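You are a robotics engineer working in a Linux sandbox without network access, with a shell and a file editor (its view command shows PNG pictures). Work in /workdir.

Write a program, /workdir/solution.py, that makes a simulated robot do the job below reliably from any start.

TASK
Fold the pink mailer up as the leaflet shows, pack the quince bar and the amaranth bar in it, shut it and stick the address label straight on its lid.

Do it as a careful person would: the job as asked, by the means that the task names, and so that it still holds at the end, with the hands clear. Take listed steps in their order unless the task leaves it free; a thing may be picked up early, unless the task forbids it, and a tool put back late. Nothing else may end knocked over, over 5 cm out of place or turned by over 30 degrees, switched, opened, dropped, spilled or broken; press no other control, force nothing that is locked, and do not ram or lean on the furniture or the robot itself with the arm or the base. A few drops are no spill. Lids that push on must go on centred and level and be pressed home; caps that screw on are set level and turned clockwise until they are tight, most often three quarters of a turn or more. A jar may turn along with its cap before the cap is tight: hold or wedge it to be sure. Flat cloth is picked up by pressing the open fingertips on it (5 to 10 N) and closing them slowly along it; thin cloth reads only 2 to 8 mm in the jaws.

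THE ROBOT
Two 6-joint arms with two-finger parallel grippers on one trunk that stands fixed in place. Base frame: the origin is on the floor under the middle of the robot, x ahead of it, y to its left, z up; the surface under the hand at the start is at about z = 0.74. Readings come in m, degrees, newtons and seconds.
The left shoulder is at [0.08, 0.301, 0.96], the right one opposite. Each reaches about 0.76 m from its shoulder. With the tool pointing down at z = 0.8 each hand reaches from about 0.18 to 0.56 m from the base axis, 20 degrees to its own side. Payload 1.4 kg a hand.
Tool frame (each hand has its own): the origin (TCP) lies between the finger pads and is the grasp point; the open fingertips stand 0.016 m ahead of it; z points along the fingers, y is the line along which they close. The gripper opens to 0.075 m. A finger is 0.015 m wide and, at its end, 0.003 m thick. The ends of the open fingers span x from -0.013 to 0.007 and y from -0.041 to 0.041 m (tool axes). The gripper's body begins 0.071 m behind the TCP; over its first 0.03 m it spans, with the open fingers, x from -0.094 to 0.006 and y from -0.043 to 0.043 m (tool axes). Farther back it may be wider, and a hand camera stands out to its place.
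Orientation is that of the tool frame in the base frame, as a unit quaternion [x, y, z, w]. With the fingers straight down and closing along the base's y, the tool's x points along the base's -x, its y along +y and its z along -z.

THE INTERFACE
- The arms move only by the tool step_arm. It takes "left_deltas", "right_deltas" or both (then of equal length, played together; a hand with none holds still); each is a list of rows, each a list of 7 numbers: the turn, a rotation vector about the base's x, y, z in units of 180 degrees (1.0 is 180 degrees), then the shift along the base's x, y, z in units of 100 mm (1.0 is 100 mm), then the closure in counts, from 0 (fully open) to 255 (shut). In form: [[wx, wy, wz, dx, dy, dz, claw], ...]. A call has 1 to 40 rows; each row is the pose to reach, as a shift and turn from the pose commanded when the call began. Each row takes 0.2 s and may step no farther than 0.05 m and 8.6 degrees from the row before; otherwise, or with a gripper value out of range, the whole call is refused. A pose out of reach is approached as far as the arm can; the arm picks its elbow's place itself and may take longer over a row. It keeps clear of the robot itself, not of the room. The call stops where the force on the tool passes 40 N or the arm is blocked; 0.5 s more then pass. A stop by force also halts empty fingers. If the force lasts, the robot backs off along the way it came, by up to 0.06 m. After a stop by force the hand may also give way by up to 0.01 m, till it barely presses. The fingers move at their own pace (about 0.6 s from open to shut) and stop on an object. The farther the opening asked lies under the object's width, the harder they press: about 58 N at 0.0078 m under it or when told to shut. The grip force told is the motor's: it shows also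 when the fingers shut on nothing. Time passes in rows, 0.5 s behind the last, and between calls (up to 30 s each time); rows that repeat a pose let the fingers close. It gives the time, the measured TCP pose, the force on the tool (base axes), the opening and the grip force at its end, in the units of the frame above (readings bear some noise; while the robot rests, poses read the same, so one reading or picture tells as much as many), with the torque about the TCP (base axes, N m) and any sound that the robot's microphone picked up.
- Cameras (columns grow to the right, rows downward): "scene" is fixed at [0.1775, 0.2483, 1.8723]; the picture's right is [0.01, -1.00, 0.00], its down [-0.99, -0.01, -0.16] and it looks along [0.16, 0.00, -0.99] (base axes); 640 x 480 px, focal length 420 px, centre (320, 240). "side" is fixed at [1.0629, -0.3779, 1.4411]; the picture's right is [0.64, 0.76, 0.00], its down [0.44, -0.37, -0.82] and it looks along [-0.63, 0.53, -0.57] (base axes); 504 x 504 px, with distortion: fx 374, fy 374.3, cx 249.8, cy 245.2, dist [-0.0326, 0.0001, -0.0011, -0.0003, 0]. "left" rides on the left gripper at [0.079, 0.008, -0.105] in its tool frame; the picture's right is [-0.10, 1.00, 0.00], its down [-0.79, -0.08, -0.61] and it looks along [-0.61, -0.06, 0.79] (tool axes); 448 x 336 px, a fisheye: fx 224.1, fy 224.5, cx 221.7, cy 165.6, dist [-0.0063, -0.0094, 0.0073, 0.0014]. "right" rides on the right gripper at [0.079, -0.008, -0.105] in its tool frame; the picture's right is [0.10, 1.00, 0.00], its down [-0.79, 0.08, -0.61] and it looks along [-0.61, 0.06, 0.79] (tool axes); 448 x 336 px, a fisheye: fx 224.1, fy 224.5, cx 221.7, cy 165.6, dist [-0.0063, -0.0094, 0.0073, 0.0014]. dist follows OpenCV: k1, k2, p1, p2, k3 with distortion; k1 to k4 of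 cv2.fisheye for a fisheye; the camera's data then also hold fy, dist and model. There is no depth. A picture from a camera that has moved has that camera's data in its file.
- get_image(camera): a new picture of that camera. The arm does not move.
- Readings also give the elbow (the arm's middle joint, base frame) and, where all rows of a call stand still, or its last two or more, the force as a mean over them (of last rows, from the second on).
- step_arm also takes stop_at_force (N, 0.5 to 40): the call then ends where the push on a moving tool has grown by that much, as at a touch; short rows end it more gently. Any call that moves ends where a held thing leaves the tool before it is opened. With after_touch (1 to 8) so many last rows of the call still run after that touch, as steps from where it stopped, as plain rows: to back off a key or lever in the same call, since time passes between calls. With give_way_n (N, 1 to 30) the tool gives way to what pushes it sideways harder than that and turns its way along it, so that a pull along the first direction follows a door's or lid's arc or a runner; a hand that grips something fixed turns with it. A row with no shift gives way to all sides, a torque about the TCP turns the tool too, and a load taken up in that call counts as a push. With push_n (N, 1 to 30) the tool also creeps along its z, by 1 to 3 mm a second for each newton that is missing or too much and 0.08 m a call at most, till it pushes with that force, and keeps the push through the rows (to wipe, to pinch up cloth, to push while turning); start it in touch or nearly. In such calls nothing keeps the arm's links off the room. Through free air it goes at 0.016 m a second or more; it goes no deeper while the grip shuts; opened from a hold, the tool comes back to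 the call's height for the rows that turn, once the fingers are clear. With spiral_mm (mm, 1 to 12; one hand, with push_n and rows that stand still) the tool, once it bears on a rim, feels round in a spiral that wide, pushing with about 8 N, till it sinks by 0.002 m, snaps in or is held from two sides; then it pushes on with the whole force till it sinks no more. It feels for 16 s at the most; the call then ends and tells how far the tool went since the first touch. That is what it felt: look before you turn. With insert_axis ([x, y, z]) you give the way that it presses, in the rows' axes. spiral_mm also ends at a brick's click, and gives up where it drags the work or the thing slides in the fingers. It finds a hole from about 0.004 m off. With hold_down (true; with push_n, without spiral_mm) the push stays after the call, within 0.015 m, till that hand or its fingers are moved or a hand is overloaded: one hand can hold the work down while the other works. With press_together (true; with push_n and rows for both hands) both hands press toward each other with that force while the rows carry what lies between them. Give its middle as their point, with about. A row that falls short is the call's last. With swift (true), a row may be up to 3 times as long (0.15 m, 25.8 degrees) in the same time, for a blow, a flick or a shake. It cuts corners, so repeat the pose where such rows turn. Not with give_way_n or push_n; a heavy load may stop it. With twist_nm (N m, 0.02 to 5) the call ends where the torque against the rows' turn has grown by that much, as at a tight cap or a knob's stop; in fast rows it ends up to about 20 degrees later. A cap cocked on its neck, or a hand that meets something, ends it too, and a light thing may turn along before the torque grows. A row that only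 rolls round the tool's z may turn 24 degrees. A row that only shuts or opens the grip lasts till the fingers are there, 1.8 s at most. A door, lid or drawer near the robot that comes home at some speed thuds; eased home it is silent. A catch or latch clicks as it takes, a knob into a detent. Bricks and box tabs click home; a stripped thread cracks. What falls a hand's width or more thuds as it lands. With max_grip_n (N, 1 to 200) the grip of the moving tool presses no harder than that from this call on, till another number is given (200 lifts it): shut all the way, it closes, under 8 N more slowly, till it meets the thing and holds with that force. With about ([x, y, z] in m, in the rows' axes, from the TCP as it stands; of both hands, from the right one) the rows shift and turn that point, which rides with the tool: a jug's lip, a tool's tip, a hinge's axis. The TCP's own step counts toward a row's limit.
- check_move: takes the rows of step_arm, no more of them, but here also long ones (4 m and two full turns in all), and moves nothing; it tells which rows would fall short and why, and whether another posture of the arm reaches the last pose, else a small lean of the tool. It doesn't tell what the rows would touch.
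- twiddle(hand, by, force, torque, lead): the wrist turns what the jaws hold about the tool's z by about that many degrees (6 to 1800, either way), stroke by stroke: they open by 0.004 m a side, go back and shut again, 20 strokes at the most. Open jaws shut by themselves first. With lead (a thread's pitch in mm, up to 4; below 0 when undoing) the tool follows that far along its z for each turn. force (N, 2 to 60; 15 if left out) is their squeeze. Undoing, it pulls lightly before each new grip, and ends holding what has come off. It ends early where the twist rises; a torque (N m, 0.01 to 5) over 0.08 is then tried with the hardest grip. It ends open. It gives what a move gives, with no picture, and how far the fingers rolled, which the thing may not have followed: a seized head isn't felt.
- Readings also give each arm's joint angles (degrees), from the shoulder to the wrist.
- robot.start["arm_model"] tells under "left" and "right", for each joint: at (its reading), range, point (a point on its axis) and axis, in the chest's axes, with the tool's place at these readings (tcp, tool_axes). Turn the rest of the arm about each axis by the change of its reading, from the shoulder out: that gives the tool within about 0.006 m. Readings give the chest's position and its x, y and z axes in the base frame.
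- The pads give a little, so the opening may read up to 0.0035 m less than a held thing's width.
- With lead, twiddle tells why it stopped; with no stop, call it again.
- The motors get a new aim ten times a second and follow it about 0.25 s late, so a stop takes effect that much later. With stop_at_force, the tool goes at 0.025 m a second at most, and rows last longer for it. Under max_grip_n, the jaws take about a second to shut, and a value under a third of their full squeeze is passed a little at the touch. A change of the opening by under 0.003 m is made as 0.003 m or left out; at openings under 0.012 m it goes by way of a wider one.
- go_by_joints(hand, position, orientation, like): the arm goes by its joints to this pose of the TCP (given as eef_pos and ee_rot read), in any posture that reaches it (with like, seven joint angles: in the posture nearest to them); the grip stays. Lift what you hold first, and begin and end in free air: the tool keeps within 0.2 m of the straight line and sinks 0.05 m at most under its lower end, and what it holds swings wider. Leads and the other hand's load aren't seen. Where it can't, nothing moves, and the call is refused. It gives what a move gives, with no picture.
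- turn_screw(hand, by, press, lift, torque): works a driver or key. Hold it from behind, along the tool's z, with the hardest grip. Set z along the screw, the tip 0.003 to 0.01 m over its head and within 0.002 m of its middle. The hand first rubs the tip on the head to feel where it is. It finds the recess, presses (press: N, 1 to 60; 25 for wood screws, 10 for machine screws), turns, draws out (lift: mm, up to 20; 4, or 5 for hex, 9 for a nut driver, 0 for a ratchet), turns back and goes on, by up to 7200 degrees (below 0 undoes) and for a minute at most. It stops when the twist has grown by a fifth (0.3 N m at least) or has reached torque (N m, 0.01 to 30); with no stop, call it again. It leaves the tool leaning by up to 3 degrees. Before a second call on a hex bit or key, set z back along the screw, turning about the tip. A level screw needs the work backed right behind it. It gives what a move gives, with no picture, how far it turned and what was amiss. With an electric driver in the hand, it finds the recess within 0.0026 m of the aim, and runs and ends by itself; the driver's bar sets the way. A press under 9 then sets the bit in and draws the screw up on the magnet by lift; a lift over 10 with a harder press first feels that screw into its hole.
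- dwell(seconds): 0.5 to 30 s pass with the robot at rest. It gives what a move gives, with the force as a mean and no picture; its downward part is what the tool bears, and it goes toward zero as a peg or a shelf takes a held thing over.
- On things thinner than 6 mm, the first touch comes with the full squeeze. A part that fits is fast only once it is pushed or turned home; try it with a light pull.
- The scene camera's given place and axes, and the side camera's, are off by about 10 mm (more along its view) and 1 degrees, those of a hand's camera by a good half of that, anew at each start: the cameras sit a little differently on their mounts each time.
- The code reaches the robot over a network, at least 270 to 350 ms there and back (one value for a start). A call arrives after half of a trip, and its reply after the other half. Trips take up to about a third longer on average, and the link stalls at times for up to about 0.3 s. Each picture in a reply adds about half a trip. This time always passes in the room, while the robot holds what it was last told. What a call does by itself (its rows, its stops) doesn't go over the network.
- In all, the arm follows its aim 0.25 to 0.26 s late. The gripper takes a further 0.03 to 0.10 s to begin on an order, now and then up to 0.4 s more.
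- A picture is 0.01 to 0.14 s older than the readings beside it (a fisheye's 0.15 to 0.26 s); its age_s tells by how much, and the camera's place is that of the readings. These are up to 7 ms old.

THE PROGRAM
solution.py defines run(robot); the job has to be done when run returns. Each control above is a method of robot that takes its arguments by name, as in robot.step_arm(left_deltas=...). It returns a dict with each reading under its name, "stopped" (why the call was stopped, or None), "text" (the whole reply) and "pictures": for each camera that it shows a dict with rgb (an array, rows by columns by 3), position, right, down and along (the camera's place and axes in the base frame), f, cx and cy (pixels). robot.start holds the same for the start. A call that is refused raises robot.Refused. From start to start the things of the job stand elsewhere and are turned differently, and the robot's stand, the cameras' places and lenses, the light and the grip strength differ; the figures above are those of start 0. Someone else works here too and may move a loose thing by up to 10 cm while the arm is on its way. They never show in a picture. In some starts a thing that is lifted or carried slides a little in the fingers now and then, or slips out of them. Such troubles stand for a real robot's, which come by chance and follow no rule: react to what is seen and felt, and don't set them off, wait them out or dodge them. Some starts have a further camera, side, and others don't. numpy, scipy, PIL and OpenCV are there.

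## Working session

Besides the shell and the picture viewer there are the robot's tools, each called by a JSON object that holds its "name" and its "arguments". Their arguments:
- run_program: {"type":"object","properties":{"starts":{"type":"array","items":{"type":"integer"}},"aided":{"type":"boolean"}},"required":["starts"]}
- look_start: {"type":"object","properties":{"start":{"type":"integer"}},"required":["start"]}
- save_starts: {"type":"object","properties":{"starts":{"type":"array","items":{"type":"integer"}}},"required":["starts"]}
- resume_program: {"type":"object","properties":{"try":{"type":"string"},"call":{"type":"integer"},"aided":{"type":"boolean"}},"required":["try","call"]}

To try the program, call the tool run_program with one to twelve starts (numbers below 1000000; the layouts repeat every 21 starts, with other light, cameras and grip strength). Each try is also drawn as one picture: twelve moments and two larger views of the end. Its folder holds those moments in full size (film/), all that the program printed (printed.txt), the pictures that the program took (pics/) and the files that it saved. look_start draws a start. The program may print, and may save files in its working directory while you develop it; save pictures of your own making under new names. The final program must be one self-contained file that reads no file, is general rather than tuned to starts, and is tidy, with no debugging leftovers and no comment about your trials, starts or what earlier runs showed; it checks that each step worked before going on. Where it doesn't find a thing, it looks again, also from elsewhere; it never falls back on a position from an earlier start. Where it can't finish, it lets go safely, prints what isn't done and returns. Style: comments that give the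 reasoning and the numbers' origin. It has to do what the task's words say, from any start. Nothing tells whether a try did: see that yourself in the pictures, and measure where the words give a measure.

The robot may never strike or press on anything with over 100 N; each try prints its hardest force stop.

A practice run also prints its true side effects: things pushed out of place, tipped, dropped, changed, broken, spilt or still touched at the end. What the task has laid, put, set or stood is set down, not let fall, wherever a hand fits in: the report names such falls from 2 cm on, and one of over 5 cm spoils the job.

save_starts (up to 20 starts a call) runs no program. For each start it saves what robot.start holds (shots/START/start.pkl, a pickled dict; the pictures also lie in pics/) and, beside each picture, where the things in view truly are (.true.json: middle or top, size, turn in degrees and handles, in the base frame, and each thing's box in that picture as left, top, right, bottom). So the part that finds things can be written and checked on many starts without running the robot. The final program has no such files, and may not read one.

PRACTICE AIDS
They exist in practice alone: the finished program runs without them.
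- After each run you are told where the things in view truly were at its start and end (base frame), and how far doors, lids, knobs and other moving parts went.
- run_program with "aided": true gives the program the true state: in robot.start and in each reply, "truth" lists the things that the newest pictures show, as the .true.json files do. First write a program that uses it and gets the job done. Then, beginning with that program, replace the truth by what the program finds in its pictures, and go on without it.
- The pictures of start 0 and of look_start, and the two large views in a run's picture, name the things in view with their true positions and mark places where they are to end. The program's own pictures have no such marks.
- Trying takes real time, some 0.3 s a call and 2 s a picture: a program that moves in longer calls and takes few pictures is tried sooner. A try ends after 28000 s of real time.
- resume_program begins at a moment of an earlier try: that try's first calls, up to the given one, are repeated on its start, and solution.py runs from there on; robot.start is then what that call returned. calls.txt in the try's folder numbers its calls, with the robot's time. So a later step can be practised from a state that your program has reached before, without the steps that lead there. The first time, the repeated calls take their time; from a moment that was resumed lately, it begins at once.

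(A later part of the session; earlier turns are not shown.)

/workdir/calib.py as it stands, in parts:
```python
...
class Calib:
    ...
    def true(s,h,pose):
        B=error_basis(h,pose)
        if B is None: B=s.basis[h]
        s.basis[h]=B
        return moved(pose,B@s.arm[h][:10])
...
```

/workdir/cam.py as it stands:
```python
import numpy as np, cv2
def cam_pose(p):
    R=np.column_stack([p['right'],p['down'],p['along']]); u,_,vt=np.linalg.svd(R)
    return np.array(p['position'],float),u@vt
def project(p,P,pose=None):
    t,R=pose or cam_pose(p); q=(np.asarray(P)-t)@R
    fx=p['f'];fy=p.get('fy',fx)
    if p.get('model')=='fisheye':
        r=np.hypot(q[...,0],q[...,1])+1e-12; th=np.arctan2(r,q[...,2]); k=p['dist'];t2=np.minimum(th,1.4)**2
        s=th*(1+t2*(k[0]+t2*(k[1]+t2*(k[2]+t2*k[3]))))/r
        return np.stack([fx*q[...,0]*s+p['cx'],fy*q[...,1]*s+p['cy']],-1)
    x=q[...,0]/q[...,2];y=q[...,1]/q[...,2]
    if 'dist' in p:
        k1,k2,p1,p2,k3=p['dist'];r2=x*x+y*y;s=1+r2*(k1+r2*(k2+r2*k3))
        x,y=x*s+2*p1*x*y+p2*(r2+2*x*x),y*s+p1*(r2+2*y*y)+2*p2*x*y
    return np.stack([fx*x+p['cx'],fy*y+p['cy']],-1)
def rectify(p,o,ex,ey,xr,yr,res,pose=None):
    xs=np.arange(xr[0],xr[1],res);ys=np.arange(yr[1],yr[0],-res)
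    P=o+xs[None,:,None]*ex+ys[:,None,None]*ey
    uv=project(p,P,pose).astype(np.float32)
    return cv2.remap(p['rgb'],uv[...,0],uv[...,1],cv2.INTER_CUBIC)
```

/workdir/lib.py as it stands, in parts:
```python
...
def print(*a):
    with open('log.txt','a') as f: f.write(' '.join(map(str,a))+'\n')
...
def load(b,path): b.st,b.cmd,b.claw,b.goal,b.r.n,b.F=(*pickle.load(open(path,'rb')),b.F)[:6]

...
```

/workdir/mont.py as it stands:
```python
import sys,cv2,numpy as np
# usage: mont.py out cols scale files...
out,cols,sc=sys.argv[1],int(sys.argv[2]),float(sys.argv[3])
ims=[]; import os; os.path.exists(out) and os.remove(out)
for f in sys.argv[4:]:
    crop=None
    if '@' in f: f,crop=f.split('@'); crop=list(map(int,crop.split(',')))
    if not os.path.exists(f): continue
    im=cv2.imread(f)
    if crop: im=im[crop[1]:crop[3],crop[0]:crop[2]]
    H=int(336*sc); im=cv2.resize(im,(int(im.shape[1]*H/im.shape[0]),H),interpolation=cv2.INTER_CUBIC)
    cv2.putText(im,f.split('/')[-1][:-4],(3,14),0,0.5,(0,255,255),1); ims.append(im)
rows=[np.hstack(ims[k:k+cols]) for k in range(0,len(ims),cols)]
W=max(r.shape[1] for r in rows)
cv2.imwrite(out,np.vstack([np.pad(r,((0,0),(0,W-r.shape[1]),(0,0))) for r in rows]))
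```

View /workdir/tmp/m.png

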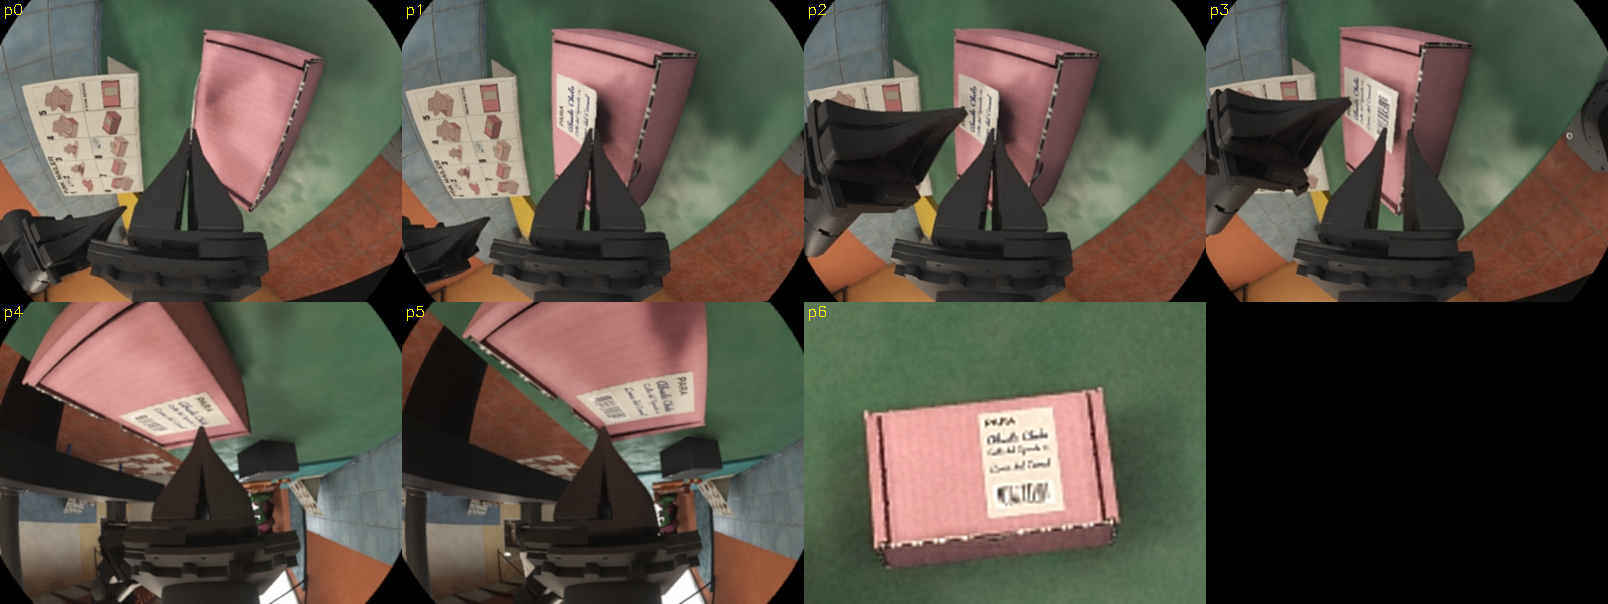

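View /workdir/runs/073_start2/film.png

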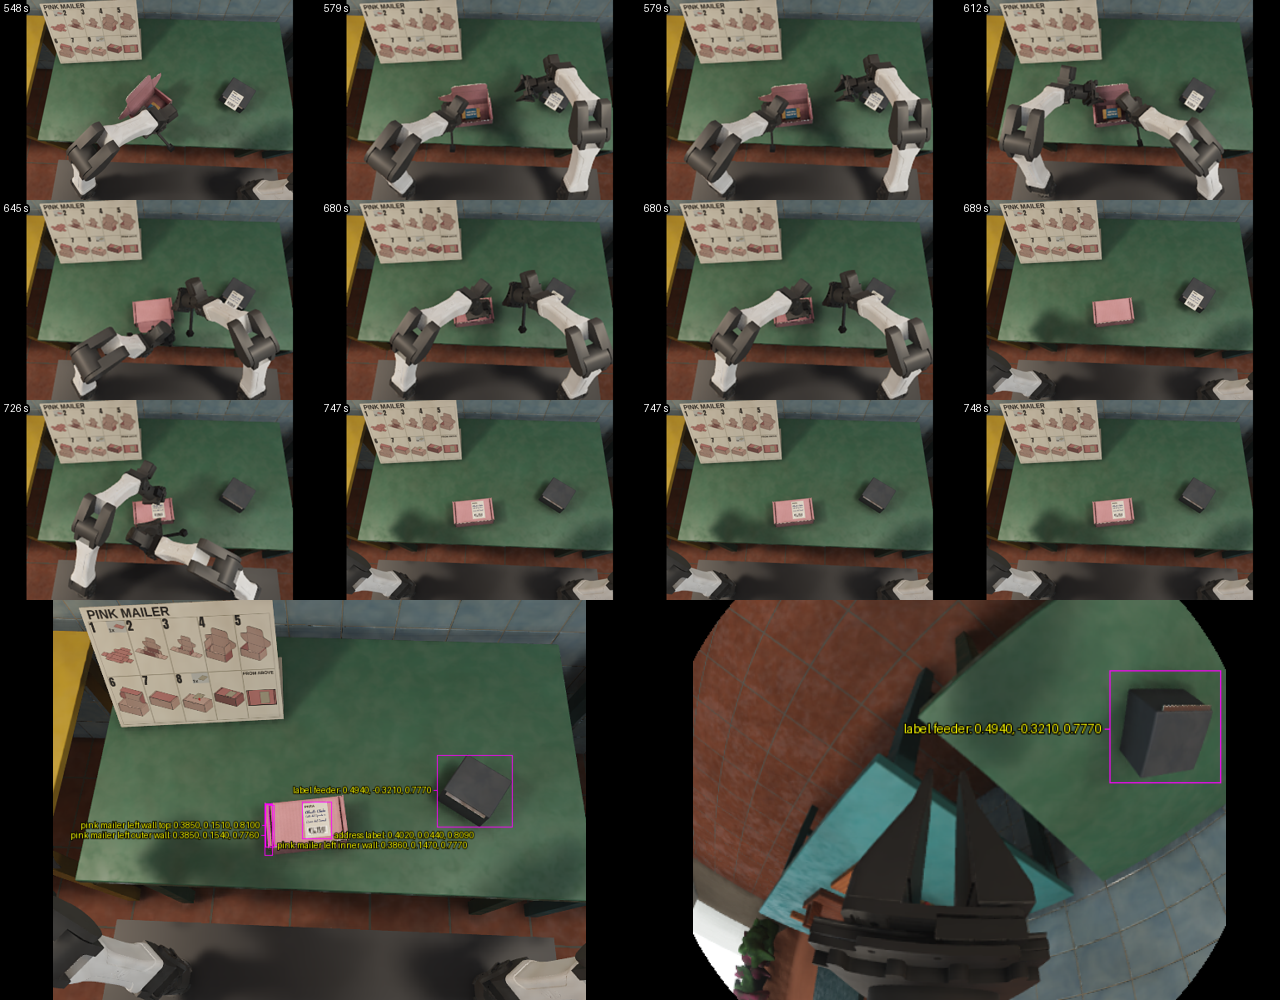

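View /workdir/tmp/leaf.png

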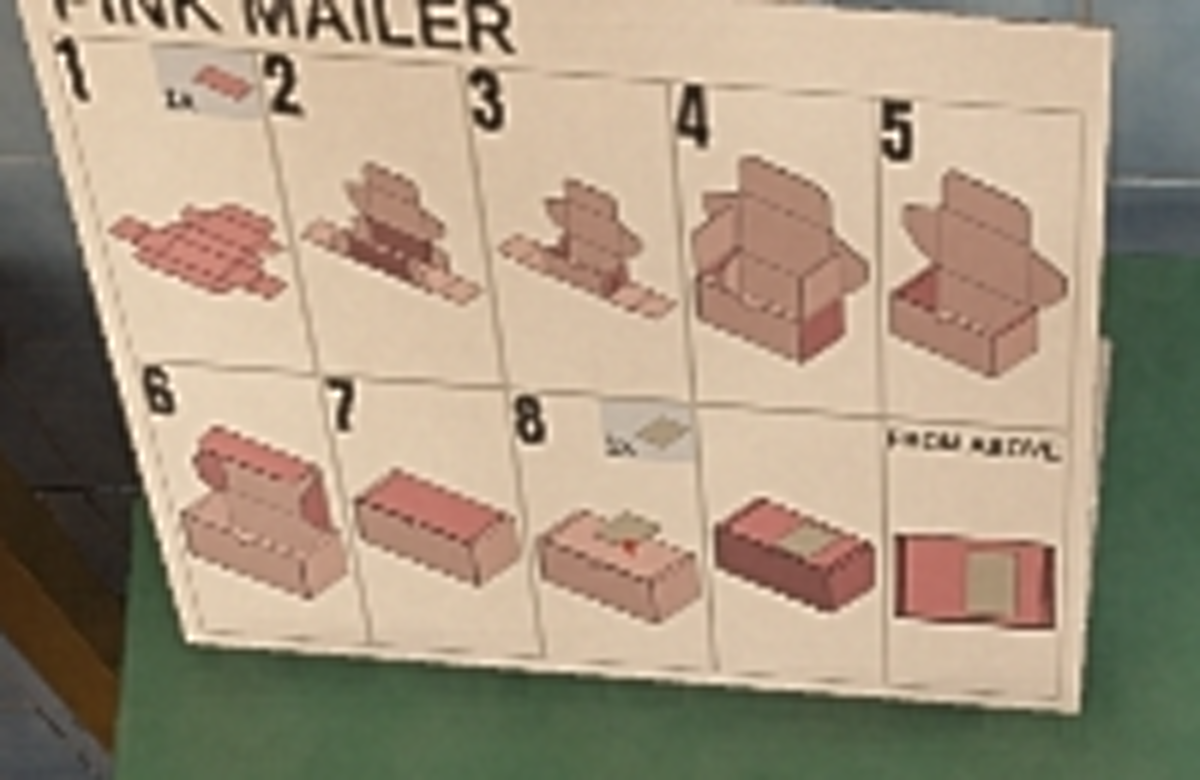

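```bash
cd /workdir; cat model.py calib.py; grep -l "calibrat\|Calib\|\.fit(" runs/0[01]*/solution.py | head; cat runs/013_start2/solution.py
```

```text
import numpy as np, cv2
from kin import *
from cam import *
TABLE=0.74; CARD=0.003
def _mirror(pts): return [(-x,y) for x,y in pts]
def _sym(pts): return pts+_mirror(pts)[::-1]
EAR=[(85,54),(128,54.5),(131.8,58),(131.8,101.5),(106,115.5),(85,117)]
WING=[(77,120.5),(88,121.5),(98,125),(115,138),(127,151),(136,162),(136,190),(77,211.5)]
# name: parent, hinge point (mm), hinge axis, outline (mm)
PANELS={'base':(None,(0,51.5),-X,_sym([(88.3,-51.5),(88.3,51.5)])),
 'front':('base',(0,-51.5),-X,_sym([(0,-107.7),(5.5,-109.2),(9.5,-113.2),(11,-118.7),(85,-118.7),(85,-51.5)])[:-1]),
 'back':('base',(0,51.5),X,_sym([(85,51.5),(85,119.4)])),
 'lid':('back',(0,119.4),X,_sym([(77,119.4),(77,218.9)])),
 'tuck':('lid',(0,218.9),X,_sym([(73,218.9),(73,260),(70.3,270),(63,277.3),(53,280)]))}
for _n,_s in (('L',-1),('R',1)):
    _m=lambda pts:[(_s*x,y) for x,y in pts]
    PANELS['outer'+_n]=('base',(_s*88.3,0),-_s*Y,_m([(88.3,-53),(156.4,-53),(156.4,53),(88.3,53)]))
    PANELS['top'+_n]=('outer'+_n,(_s*156.4,0),-_s*Y,_m([(156.4,-48),(163,-48),(163,48),(156.4,48)]))
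    PANELS['inner'+_n]=('top'+_n,(_s*163,0),-_s*Y,_m([(163,-48),(228.2,-46),(228.2,46),(163,48)]))
    PANELS['fear'+_n]=('front',(_s*85,0),-_s*Y,_m([(x,-y) for x,y in EAR]))
    PANELS['bear'+_n]=('back',(_s*85,0),-_s*Y,_m(EAR))
    PANELS['wing'+_n]=('lid',(_s*77,0),-_s*Y,_m(WING))
def _samples(poly,step=6):
    poly=np.array(poly,float)
    if np.sum(poly[:,0]*np.roll(poly[:,1],-1)-poly[:,1]*np.roll(poly[:,0],-1))<0: poly=poly[::-1]
    P,T=[],[]
    for a,b in zip(poly,np.roll(poly,-1,0)):
        L=np.linalg.norm(b-a); n=max(1,int(round(L/step)))
        for k in range(n): P.append(a+(b-a)*(k+.5)/n); T.append((b-a)/L)
    return np.c_[np.array(P)/1000,np.zeros(len(P))],np.c_[T,np.zeros(len(T))]
SAMPLES={k:_samples(v[3]) for k,v in PANELS.items()}
def panel_poses(st):
    out={}
    for k,(par,h,ax,_) in PANELS.items():
        R,t=out[par] if par else (rot(Z,st['yaw']),np.array([st['x'],st['y'],TABLE+CARD/2+st.get('z',0)]))
        a=st.get(k,0); h=np.array([*h,0])/1000
        r=rot(ax,a) if a else np.eye(3)
        out[k]=(R@r,t+R@(h-r@h))
    return out
def draw_mask(pic,pose,st,sc=2):
    h,w=pic['rgb'].shape[:2]; m=np.zeros((h*sc,w*sc),np.uint8)
    for k,(R,t) in panel_poses(st).items():
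        for dz in (-CARD/2,CARD/2):
            poly=np.array(PANELS[k][3],float)/1000
            d=np.concatenate([np.linspace(a,b,max(1,int(np.linalg.norm(b-a)/.012)),endpoint=False) for a,b in zip(poly,np.roll(poly,-1,0))])
            uv=project(pic,np.c_[d,np.full(len(d),dz)]@R.T+t,pose)
            cv2.fillPoly(m,[np.round((np.clip(uv,-2000,2000)*sc+(sc-1)/2)*8).astype(np.int32)],1,shift=3)
    return m
def classify(pic):
    if 'pink' not in pic:
        f=cv2.GaussianBlur(pic['rgb'].astype(np.float32),(0,0),0.7); s=f.sum(2)+30
        r,g,b=f[...,0],f[...,1],f[...,2]
        pic['f32']=f
        pic['pink']=((r-g)/s>0.045)&((b-g)/s>-0.025)&(s>190)
        pic['open']=(((g-r)/s>0.03)&((g-b)/s>0.015))|(((r-g)/s>0.1)&((b-g)/s<-0.03))
    return pic
def silhouette(pic,pose,st):
    """model points on the outline as seen: panel names, local points, image normals"""
    m=draw_mask(pic,pose,st); h,w=pic['rgb'].shape[:2]; names,loc,nor,uvs=[],[],[],[]
    for k,(R,t) in panel_poses(st).items():
        P,T=SAMPLES[k]
        pr=lambda Q:project(pic,Q@R.T+t,pose)
        u=pr(P); tn=pr(P+T*1e-3)-u; tn/=np.linalg.norm(tn,axis=1,keepdims=True)+1e-9
        n=np.c_[tn[:,1],-tn[:,0]]
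        n*=np.sign(((pr(P+np.cross(T,Z)*1e-3)-u)*n).sum(1))[:,None]
        P=P+np.sign(((pr(P+Z*1e-3)-u)*n).sum(1))[:,None]*Z*CARD/2
        u=pr(P); ok=(u[:,0]>3)&(u[:,0]<w-4)&(u[:,1]>3)&(u[:,1]<h-4)
        for d in (1.5,4):
            o=np.round((u+n*d)*2+.5).astype(int)
            ok&=m[np.clip(o[:,1],0,2*h-1),np.clip(o[:,0],0,2*w-1)]==0
        names+=[k]*ok.sum(); loc.append(P[ok]); nor.append(n[ok]); uvs.append(u[ok])
    return np.array(names),np.concatenate(loc),np.concatenate(nor),np.concatenate(uvs)
def find_edges(pic,u,n,reach):
    """signed distance along n to nearest pink->open change; nan where none"""
    classify(pic)
    if len(u)==0: return np.zeros(0)
    ts=np.arange(-reach-5,reach+5.01,0.5); q=(u[:,None]+ts[None,:,None]*n[:,None]).astype(np.float32)
    get=lambda im,i=cv2.INTER_NEAREST:cv2.remap(im,q[...,0],q[...,1],i)
    pk=get(pic['pink'].astype(np.uint8))>0; op=get(pic['open'].astype(np.uint8))>0; col=get(pic['f32'],cv2.INTER_LINEAR)
    i=np.arange(10,len(ts)-10)
    c=pk[:,i]&~pk[:,i+1]&pk[:,i-4]&(op[:,i+4]|op[:,i+6])&~pk[:,i+5]
    cost=np.where(c,np.abs(ts[i]),1e9); j=i[cost.argmin(1)]; found=cost.min(1)<1e8
    w=col[np.arange(len(u))[:,None],j[:,None]+np.arange(-6,7)]
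    a,b=w[:,0],w[:,-1]; d=a-b
    al=np.clip(((w-b[:,None])*d[:,None]).sum(2)/((d*d).sum(1)[:,None]+1e-6),0,1)
    return np.where(found,ts[j]-3+0.5*(al.sum(1)-0.5),np.nan)
def world_points(st,names,loc):
    P=np.empty_like(loc)
    for k,(R,t) in panel_poses(st).items():
        i=names==k
        if i.any(): P[i]=loc[i]@R.T+t
    return P
def overlay(pic,pose,st,sc=2):
    im=cv2.resize(pic['rgb'][...,::-1],None,fx=sc,fy=sc,interpolation=cv2.INTER_CUBIC)
    for k,(R,t) in panel_poses(st).items():
        for u in project(pic,SAMPLES[k][0]@R.T+t,pose):
            cv2.circle(im,tuple(np.round(np.clip(u,-999,2000)*sc+(sc-1)/2).astype(int).tolist()),1,(255,255,0),-1)
    return im
def fingertips(pics,guess):
    """pixel of each open finger's end, from pictures of one hand camera"""
    g=np.max([p['rgb'].max(2) for p in pics],0).astype(np.float32); out=[]
    for u0,v0 in guess:
        x0,y0=int(u0)-22,int(v0)-22; s=4
        w=cv2.resize(g[y0:y0+60,x0:x0+45],None,fx=s,fy=s,interpolation=cv2.INTER_LINEAR)
        lo,hi=np.percentile(w,4),np.median(w[:30*s])
        n,lab,stt,_=cv2.connectedComponentsWithStats((w<(lo+hi)/2).astype(np.uint8))
        k=1+np.argmax(stt[1:,4]); top=stt[k,1]; xs=np.nonzero(lab[top+2*s]==k)[0]
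        out.append([x0+(xs.mean()+.5)/s-.5,y0+top/s-.5])
    return np.array(out)
import numpy as np
from model import *
TIPS=np.array([[0.007,-0.039,0.016],[0.007,0.039,0.016]])
def moved(pose,v): return pose[0]+v[:3]/1000, Rot.from_rotvec(np.radians(v[3:6])).as_matrix()@pose[1]
def apart(a,b): return np.r_[(a[0]-b[0])*1000,np.degrees(Rot.from_matrix(a[1]@b[1].T).as_rotvec())]
def compose(a,b): return a[0]+a[1]@b[0],a[1]@b[1]
def inverse(a): return -a[1].T@a[0],a[1].T
def box_pose(st): return np.array([st['x'],st['y'],TABLE]),rot(Z,st['yaw'])
def weight_torques(A,P,R):
    m=[(1.47,(P[1]+P[2])/2,1),(0.98,(P[2]+P[3])/2,2),(0.47,(P[3]+P[4])/2,3),(0.4,P[4]+0.02*R[:,2],4),(0.7,P[4]+0.085*R[:,2],5)]
    return np.array([sum(A[j]@np.cross(c-P[j],-9.81*w*Z) for w,c,k in m if k>=j) for j in range(6)])
def error_basis(hand,pose):
    q=ik(hand,*pose)
    if q is None: return None
    A,P,p,R=chain(hand,q); J=np.vstack([np.cross(A,p-P).T*17.453,A.T])
    return np.hstack([J,(J*weight_torques(A,P,R))[:,1:5]])
ARM0=np.r_[np.zeros(6),0,0.3,0.2,0.2,np.zeros(6)]
ARMSD=np.r_[1,1.5,2,2,2,2.5,0.05,0.08,0.3,0.3,5,5,5,.6,.6,.6]
def gauss_newton(f,x,scale,rounds=4,eps=1e-3):
    """robust least squares; residuals beyond scale count less and less"""
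    x=np.array(x,float)
    for _ in range(rounds):
        r=f(x); J=np.column_stack([(f(x+eps*e)-r)/eps for e in np.eye(len(x))]); dx=np.zeros(len(x))
        for k in range(4):
            w=1/np.sqrt(1+((r+J@dx)/scale)**2); H=J.T@(J*w[:,None]); dx=-np.linalg.solve(H,J.T@(w*r))
        x=x+dx
    return x,r+J@dx,H
def fit_camera(pic,pose0,st,reaches=(25,25,18,12,8,5,3,3)):
    v=np.zeros(6); sd=np.array([15,15,15,4,4,4.])
    for reach in reaches:
        nm,loc,n,u=silhouette(pic,moved(pose0,v),st); d=find_edges(pic,u,n,reach); ok=~np.isnan(d)
        if ok.sum()<20: return None
        P=world_points(st,nm,loc)[ok]; tg=u[ok]+n[ok]*d[ok,None]
        f=lambda v:np.r_[((project(pic,P,moved(pose0,v))-tg)*n[ok]).sum(1),v/sd*reach/6]
        v,r,H=gauss_newton(f,v,reach/6,2)
    return moved(pose0,v),np.linalg.inv(H),np.median(abs(r[:-6])),ok.sum()
class Calib:
    def __init__(s):
        s.arm={h:ARM0.copy() for h in SIDE}; s.scene=np.zeros(6); s.views=[]; s.tips={}; s.basis={}
    def true(s,h,pose):
        B=error_basis(h,pose)
        if B is None: B=s.basis[h]
        s.basis[h]=B
        return moved(pose,B@s.arm[h][:10])
    def read(s,h,pose):
        r=pose
        for _ in range(2): r=moved(r,apart(pose,s.true(h,r)))
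        return r
    def camera(s,cam,pic,tool=None):
        if cam=='scene': return moved(cam_pose(pic),s.scene)
        return compose(s.true(cam,tool),moved(compose(inverse(tool),cam_pose(pic)),s.arm[cam][10:]))
    def add(s,cam,pic,tool,st,**kw):
        r=fit_camera(pic,s.camera(cam,pic,tool),st,**kw)
        if r is None: return None
        pose,C,res,n=r
        C=C*0.8**2+np.diag([.5,.5,.5,.1,.1,.1])**2*(cam!='scene')
        s.views.append(dict(cam=cam,pic=pic,rel=compose(inverse(box_pose(st)),pose),W=np.linalg.cholesky(np.linalg.inv(C)).T,tool=tool,
            B=None if tool is None else error_basis(cam,tool),mount=cam_pose(pic) if tool is None else compose(inverse(tool),cam_pose(pic))))
        return res,n
    def solve(s,st):
        for h in SIDE:
            v=[w for w in s.views if w['cam']==h]
            if len(v)>=3: s.tips[h]=(v[0],fingertips([w['pic'] for w in v],project(v[0]['pic'],TIPS,v[0]['mount'])))
        def f(x):
            arm={'left':x[9:25],'right':x[25:41]}; B=box_pose(dict(x=x[0]/1000,y=x[1]/1000,yaw=x[2])); r=[]
            for w in s.views:
                if w['cam']=='scene': c=moved(w['mount'],x[3:9])
                else: a=arm[w['cam']]; c=compose(moved(w['tool'],w['B']@a[:10]),moved(w['mount'],a[10:]))
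                r.append(w['W']@apart(c,compose(B,w['rel'])))
            for h,(w,u) in s.tips.items(): r.append((project(w['pic'],TIPS,moved(w['mount'],arm[h][10:]))-u).ravel()/1.0)
            return np.concatenate(r+[x[3:9]/[12,12,18,1,1,1],(x[9:25]-ARM0)/ARMSD,(x[25:]-ARM0)/ARMSD])
        x=np.r_[st['x']*1000,st['y']*1000,st['yaw'],s.scene,s.arm['left'],s.arm['right']]
        x,o,_=gauss_newton(f,x,2.5,3)
        s.scene=x[3:9]; s.arm={'left':x[9:25],'right':x[25:41]}; st.update(x=x[0]/1000,y=x[1]/1000,yaw=x[2])
        return o
import sys; sys.path.insert(0,'/workdir')
from steps import *
def run(robot):
    b=TBot(Counted(robot),'/workdir/cal_2.pkl'); B=b.B; b.r.n=17
    resync(b,{'left':([0.20,0.47,0.97],tool(40,0)),'right':([0.20,-0.45,0.97],tool(-40,0))})
    goal=(0.39,0.03,0)
    cage_stroke(b,goal)
    save(b,'B')
    hold(b,'left',B(0,36,3),b.RB(-40,5,180),8); b.say('hold')
    R=b.RB(86,40,180); h='right'; H=(30,-51.5); n=(0,-1)
    edge_lift(b,h,H,n,67.2,R)
    b.mv(right=W(b,arc(H,n,80,[10],(6,0))),v=0.05)
    for a0,a1 in ((15,70),(45,90),(65,105),(80,115)):
        b.mv(right=W(b,arc(H,n,50,range(a0,a1+1,5),(6,0))),v=0.05); b.say(f'to {a1}',[h])
        b.mv(right=W(b,arc(H,n,50,[a1-35],(10,0))),v=0.05); b.say('off',[h])
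    b.last=b.r.dwell(seconds=20); b.say('20s',[h])
    b.mv(right=[(B(30,-150,80),)]); b.mv(left=[(b.goal['left'][0]+Z*.06,)]); park(b); relook(b,('x','y','yaw'),'F'); save(b,'F')
```

```bash
cd /workdir; for r in 005 006 007 008 009 010 011 012; do echo "== $r"; ls -d runs/${r}_*; wc -l runs/${r}_*/solution.py | head -1; done; ls tmp/*.py; python mont.py tmp/m.png 6 .62 shots/{0..20}/pics/000_scene.png@20,0,640,400
```

```text
== 005
runs/005_start1
16 runs/005_start1/solution.py
== 006
runs/006_start1
20 runs/006_start1/solution.py
== 007
runs/007_start2
17 runs/007_start2/solution.py
== 008
runs/008_start2
24 runs/008_start2/solution.py
== 009
runs/009_start2
21 runs/009_start2/solution.py
== 010
runs/010_start2
17 runs/010_start2/solution.py
== 011
runs/011_start2
26 runs/011_start2/solution.py
== 012
runs/012_start2
32 runs/012_start2/solution.py
tmp/cal1.py
tmp/cal2.py
tmp/cal3.py
tmp/chain.py
tmp/chk.py
tmp/kfit.py
tmp/lab.py
tmp/lab2.py
tmp/lay.py
tmp/low.py
tmp/o1.py
tmp/o2.py
tmp/ov.py
tmp/shp.py
tmp/t.py
tmp/tab.py
tmp/tips.py
tmp/trk.py
```

View /workdir/tmp/m.png

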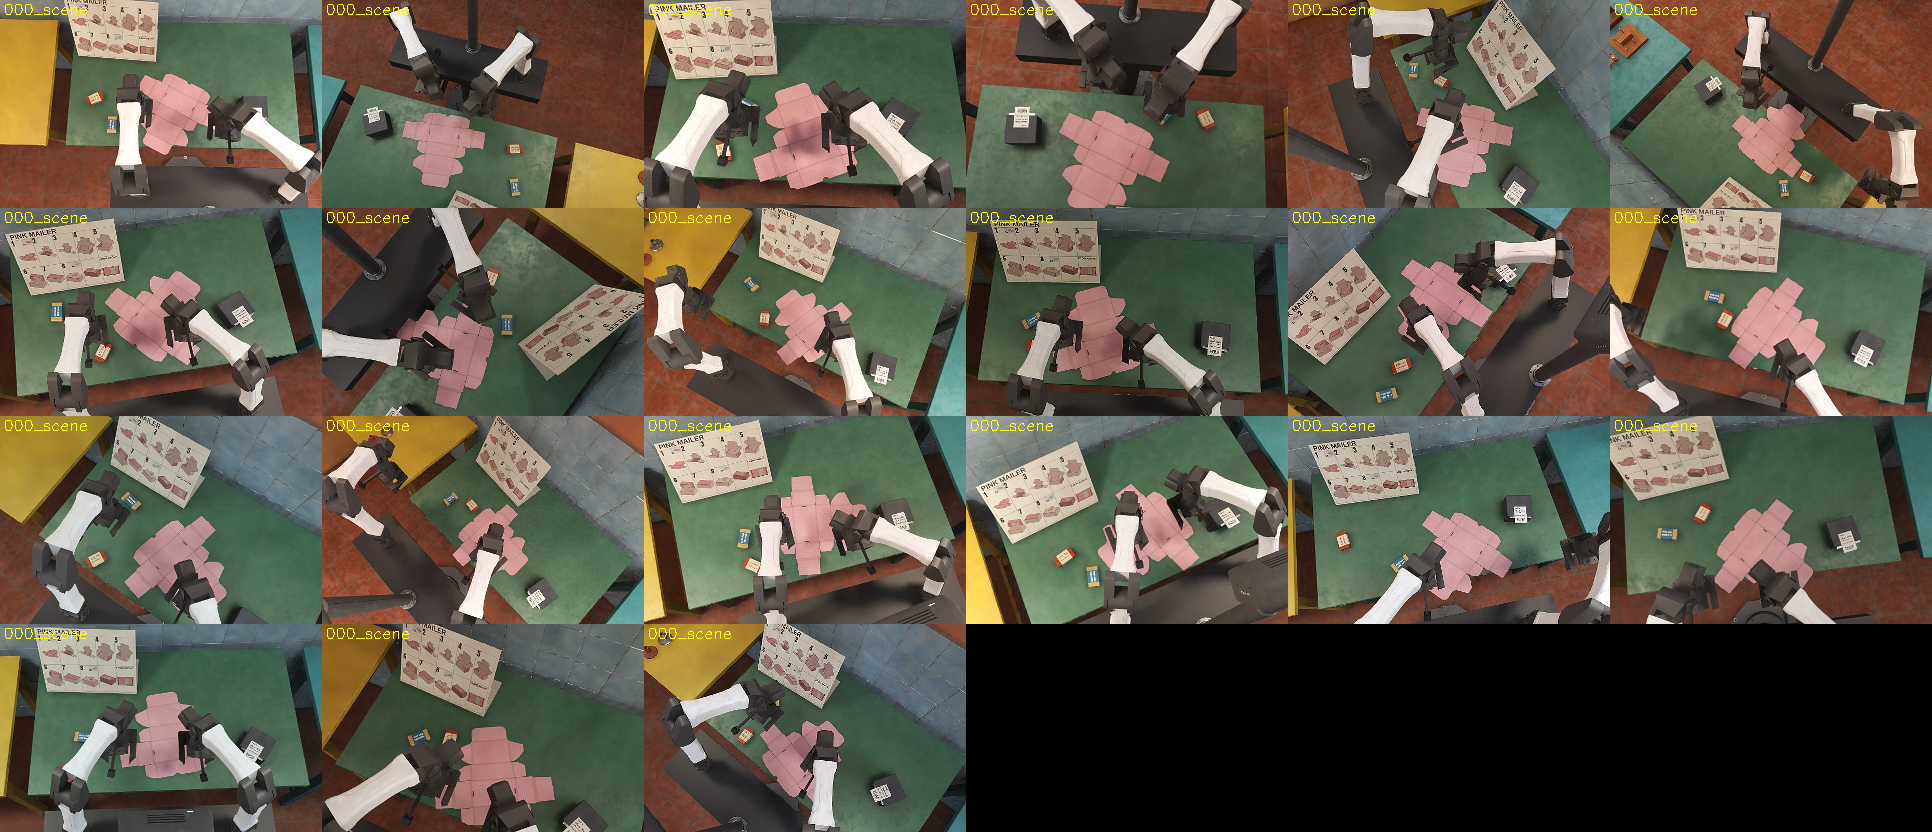

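```bash
cd /workdir; cat runs/007_start2/solution.py; cat tmp/cal3.py; cat runs/012_start2/solution.py; python - <<'E'
import pickle,json,numpy as np
np.set_printoptions(suppress=True,precision=2,linewidth=200)
for k in range(21):
    d=pickle.load(open(f'shots/{k}/start.pkl','rb')); p=d['pictures']['scene']
    T=json.load(open(f'shots/{k}/pics/000_scene.true.json')); T=T if isinstance(T,list) else T.get('things',T)
    g=lambda n:[(round(t['centre'][0]*100),round(t['centre'][1]*100),round(t['yaw'])) for t in T if t['name']==n]
    print(k,np.array(p['position']),round(p['f']),'dist' in p,np.array(d['left_eef_pos']),np.array(d['right_eef_pos']),*g('pink mailer'),*g('quince bar'),*g('amaranth bar'))
print([k for k in d if k!='pictures'])
E
```

```text
import sys; sys.path.insert(0,'/workdir')
from lib import *
def run(robot):
    b=Bot(robot)
    rng=np.random.default_rng(1)
    park={h:(np.array([0.25,0.45*SIDE[h],0.98]),tool(30*SIDE[h],0)) for h in HANDS}
    b.go2([park['left']],[park['right']],v=0.2); b.pic('scene','scene'); B=Box(b.truth)
    for h in HANDS:
        n=0
        while n<22:
            p=B.c+[rng.uniform(-.1,.1),rng.uniform(-.1,.1)+0.06*SIDE[h],rng.uniform(0.09,0.17)]
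            a=np.degrees(np.arctan2(p[1]-0.3*SIDE[h],p[0]-0.06))
            R=lean(a+rng.uniform(-90,90),rng.uniform(0,40),a+180+rng.uniform(-80,80))
            if margin(h,p,R)<12: continue
            p0,R0=b.cmd[h]
            b.go(h,(p,R,0),v=0.2,w=40); b.pic(h,f'c_{h}_{n:02d}'); n+=1
        b.go(h,park[h],v=0.2)
import sys,pickle,glob,time; sys.path.insert(0,'/workdir')
from calib import *
np.set_printoptions(suppress=True,precision=2,linewidth=200)
def rd(l,h): return np.array(l[h+'_eef_pos']),Rot.from_quat(l[h+'_ee_rot']).as_matrix()
C=Calib(); st=dict(x=0.3746,y=-0.0192,yaw=-68.0)
C.add('scene',pickle.load(open('runs/007_start2/scene.pkl','rb'))[0],None,st)
for f in sorted(glob.glob('runs/007_start2/c_*.pkl')):
    pic,l,T=pickle.load(open(f,'rb')); h='left' if 'left' in f else 'right'; C.add(h,pic,rd(l,h),st)
V=C.views; test={'left':(np.array([.38,.08,.76]),frame([.2,-.3,-1],-X)),'right':(np.array([.38,-.08,.76]),frame([.2,.3,-1],-X))}
for sel in (V,[V[0]]+V[1::4],[V[0]]+V[2::4],[V[0]]+V[3::4],[V[0]]+V[4::4]):
    D=Calib(); D.views=sel; s2=dict(st); t=time.time(); o=D.solve(s2)
    print(len(sel),round(time.time()-t,1),np.array(list(s2.values()))*[1000,1000,1],np.std(o).round(2),[apart(D.true(h,test[h]),test[h]) for h in SIDE])
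    if sel is V:
        print(D.scene,D.arm, o[-46:-38]); pickle.dump((D.arm,D.scene,s2),open('cal_2.pkl','wb'))
import sys; sys.path.insert(0,'/workdir')
from steps import *
def run(robot):
    b=TBot(Counted(robot),'/workdir/cal_2.pkl'); B=b.B
    park(b,up=0)
    for p,yaw,to in (([0.540,0.259,0.745],-116,[0.48,0.47,0.746]),([0.351,0.323,0.745],17,[0.35,0.47,0.746])):
        p=np.array(p); to=np.array(to)
        cam=min((yaw,yaw+180,yaw-180,yaw+360),key=lambda a:abs(a-180-heading('left',p)))
        R=lean(heading('left',p),5 if p[0]>.5 else 0,cam); R2=tool(0,0)
        b.mv(left=[(p+Z*.08,R,0),(p+Z*.01,)],v=0.15); b.mv(left=[(p,)],v=0.02); b.mv(left=[(p,R,255)],max_grip_n=15); b.show('grip',['left'])
        b.mv(left=[(p+Z*.05,),(to+Z*.05,R2),(to+Z*.006,)],v=0.12); b.mv(left=[(to,)],v=0.01); b.mv(left=[(to,R2,0)],max_grip_n=200); b.mv(left=[(to+Z*.08,)])
    park(b,up=0); relook(b)
    goal=(0.39,0.03,0)
    for k in range(4):
        if abs(b.st['yaw']-goal[2])<6 and np.hypot(b.st['x']-goal[0],b.st['y']-goal[1])<0.015: break
        cage_stroke(b,goal)
    save(b,'B')
    hold(b,'left',B(0,25,3),b.RB(-60,15,180)); b.say('hold')
    R=b.RB(60,10,-110); z0=low(R)*1000; h='right'
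    b.mv(right=[(B(-30,-140,80),R,255),(B(-30,-140,8+z0),)],v=0.15)
    b.mv(right=[(B(-30,-140,z0-2),)],v=0.01); b.say('table')
    r=67.2+7-9
    b.mv(right=[(B(-30,-51.5-r,z0-2),)],v=0.03); b.say('edge')
    for A in ((2,5,10,15,20),(25,30,35,40,45)):
        b.mv(right=[(B(-30,-51.5-(r-7)*sc(a)[0]-7,z0+(r-7)*sc(a)[1]),) for a in A],v=0.03); b.say('arc')
    b.mv(right=[(B(-30,-135,55),),(B(-30,-135,14),)],v=0.06); b.say('off')
    for a0,a1 in ((30,70),(60,90),(80,105),(85,115)):
        b.mv(right=[(B(-30,-51.5-50*sc(a)[0]-7,50*sc(a)[1]-5),) for a in range(a0,a1+1,5)],v=0.05); b.say(f'to {a1}')
        b.mv(right=[(B(-30,-51.5-50*sc(a1-35)[0]-12,50*sc(a1-35)[1]-5),)],v=0.05); b.say('off')
        b.last=b.r.dwell(seconds=3); b.say('3s')
    b.last=b.r.dwell(seconds=20); b.say('20s')
    b.mv(left=[(b.goal['left'][0]+Z*.1,)],right=[(b.goal['right'][0]+Z*.07,)]); park(b,up=0); relook(b,('x','y','yaw'),'F'); save(b,'F')
0 [0.18 0.25 1.87] 420 False [0.32 0.32 0.98] [ 0.27 -0.01  0.96] (49, 12, 63) (50, 56, 117) (36, 46, -1)
1 [0.65 0.21 1.89] 401 False [0.3  0.15 1.01] [ 0.27 -0.07  1.  ] (46, -3, -83) (44, 37, -72) (63, 42, -158)
2 [0.08 0.02 1.81] 565 False [0.33 0.22 0.96] [ 0.32 -0.09  0.96] (38, -2, -68) (35, 32, 17) (54, 26, -116)
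3 [ 0.59 -0.02  1.84] 525 False [0.31 0.12 1.  ] [ 0.26 -0.08  1.  ] (48, -2, -112) (34, 35, 28) (33, 18, 139)
4 [ 0.21 -0.26  1.76] 427 False [0.37 0.25 0.96] [ 0.27 -0.06  1.  ] (44, 2, 142) (43, 30, -56) (33, 41, 65)
5 [0.58 0.15 1.92] 395 False [0.29 0.56 0.96] [ 0.32 -0.11  0.98] (48, 7, 89) (47, 35, 98) (60, 29, 46)
6 [0.05 0.07 2.17] 659 False [0.36 0.23 0.96] [ 0.32 -0.09  0.96] (47, 0, -137) (38, 22, -33) (59, 40, -8)
7 [ 0.52 -0.04  1.9 ] 531 False [0.32 0.1  0.98] [ 0.31 -0.12  0.99] (41, -5, 112) (32, 28, -74) (50, 16, 127)
8 [ 0.15 -0.05  1.85] 405 False [0.23 0.5  0.98] [ 0.32 -0.08  0.96] (45, 2, -25) (40, 31, 22) (55, 48, 68)
9 [0.06 0.03 2.2 ] 659 False [0.31 0.24 0.96] [ 0.27 -0.03  0.96] (37, 11, -71) (36, 40, -94) (47, 44, 123)
10 [0.14 0.38 2.14] 633 False [0.36 0.17 0.96] [ 0.31 -0.12  0.98] (50, -11, 1) (44, 29, -122) (42, 42, 52)
11 [ 0.15 -0.    2.23] 659 False [0.3  0.56 0.96] [ 0.26 -0.07  1.  ] (52, 7, 158) (48, 25, -13) (57, 33, 91)
12 [0.19 0.05 1.89] 515 False [0.36 0.38 0.96] [0.27 0.   0.96] (46, 15, 165) (26, 41, -26) (57, 44, 79)
13 [ 0.23 -0.21  1.83] 367 False [0.26 0.47 0.96] [ 0.3  -0.14  1.01] (49, 0, -180) (56, 18, 86) (49, 31, 176)
14 [0.05 0.23 2.19] 659 False [0.36 0.22 0.96] [ 0.27 -0.05  0.99] (49, 8, 170) (36, 34, 52) (49, 36, -22)
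15 [-0.03  0.33  2.14] 659 False [0.3  0.15 0.98] [ 0.32 -0.1   0.96] (44, -4, 15) (46, 38, -76) (33, 30, -16)
16 [0.17 0.01 1.84] 460 False [0.27 0.05 0.96] [ 0.24 -0.48  1.  ] (47, -16, 44) (60, 41, 10) (43, 16, -62)
17 [ 0.34 -0.03  1.87] 501 False [0.29 0.17 1.03] [ 0.26 -0.08  1.  ] (50, -1, 136) (67, 20, 145) (60, 36, 78)
18 [-0.08  0.02  2.18] 659 False [0.31 0.13 1.  ] [ 0.3  -0.14  0.98] (44, -7, -82) (34, 39, 37) (50, 32, -98)
19 [ 0.2  -0.06  1.85] 568 False [0.3  0.15 1.  ] [ 0.26 -0.08  1.  ] (45, 0, -63) (58, 26, 10) (54, 38, 137)
20 [ 0.19 -0.15  1.87] 438 False [0.34 0.2  0.96] [ 0.31 -0.11  0.96] (33, 1, -102) (28, 29, 5) (50, 31, 135)
['stopped', 'text', 'time', 'left_eef_pos', 'left_ee_rot', 'left_wrist_force', 'left_torque', 'left_width', 'left_gripper_force', 'left_joint angles', 'left_elbow', 'right_eef_pos', 'right_ee_rot', 'right_wrist_force', 'right_torque', 'right_width', 'right_gripper_force', 'right_joint angles', 'right_elbow', 'chest position', 'chest axes', 'arm_model']
```

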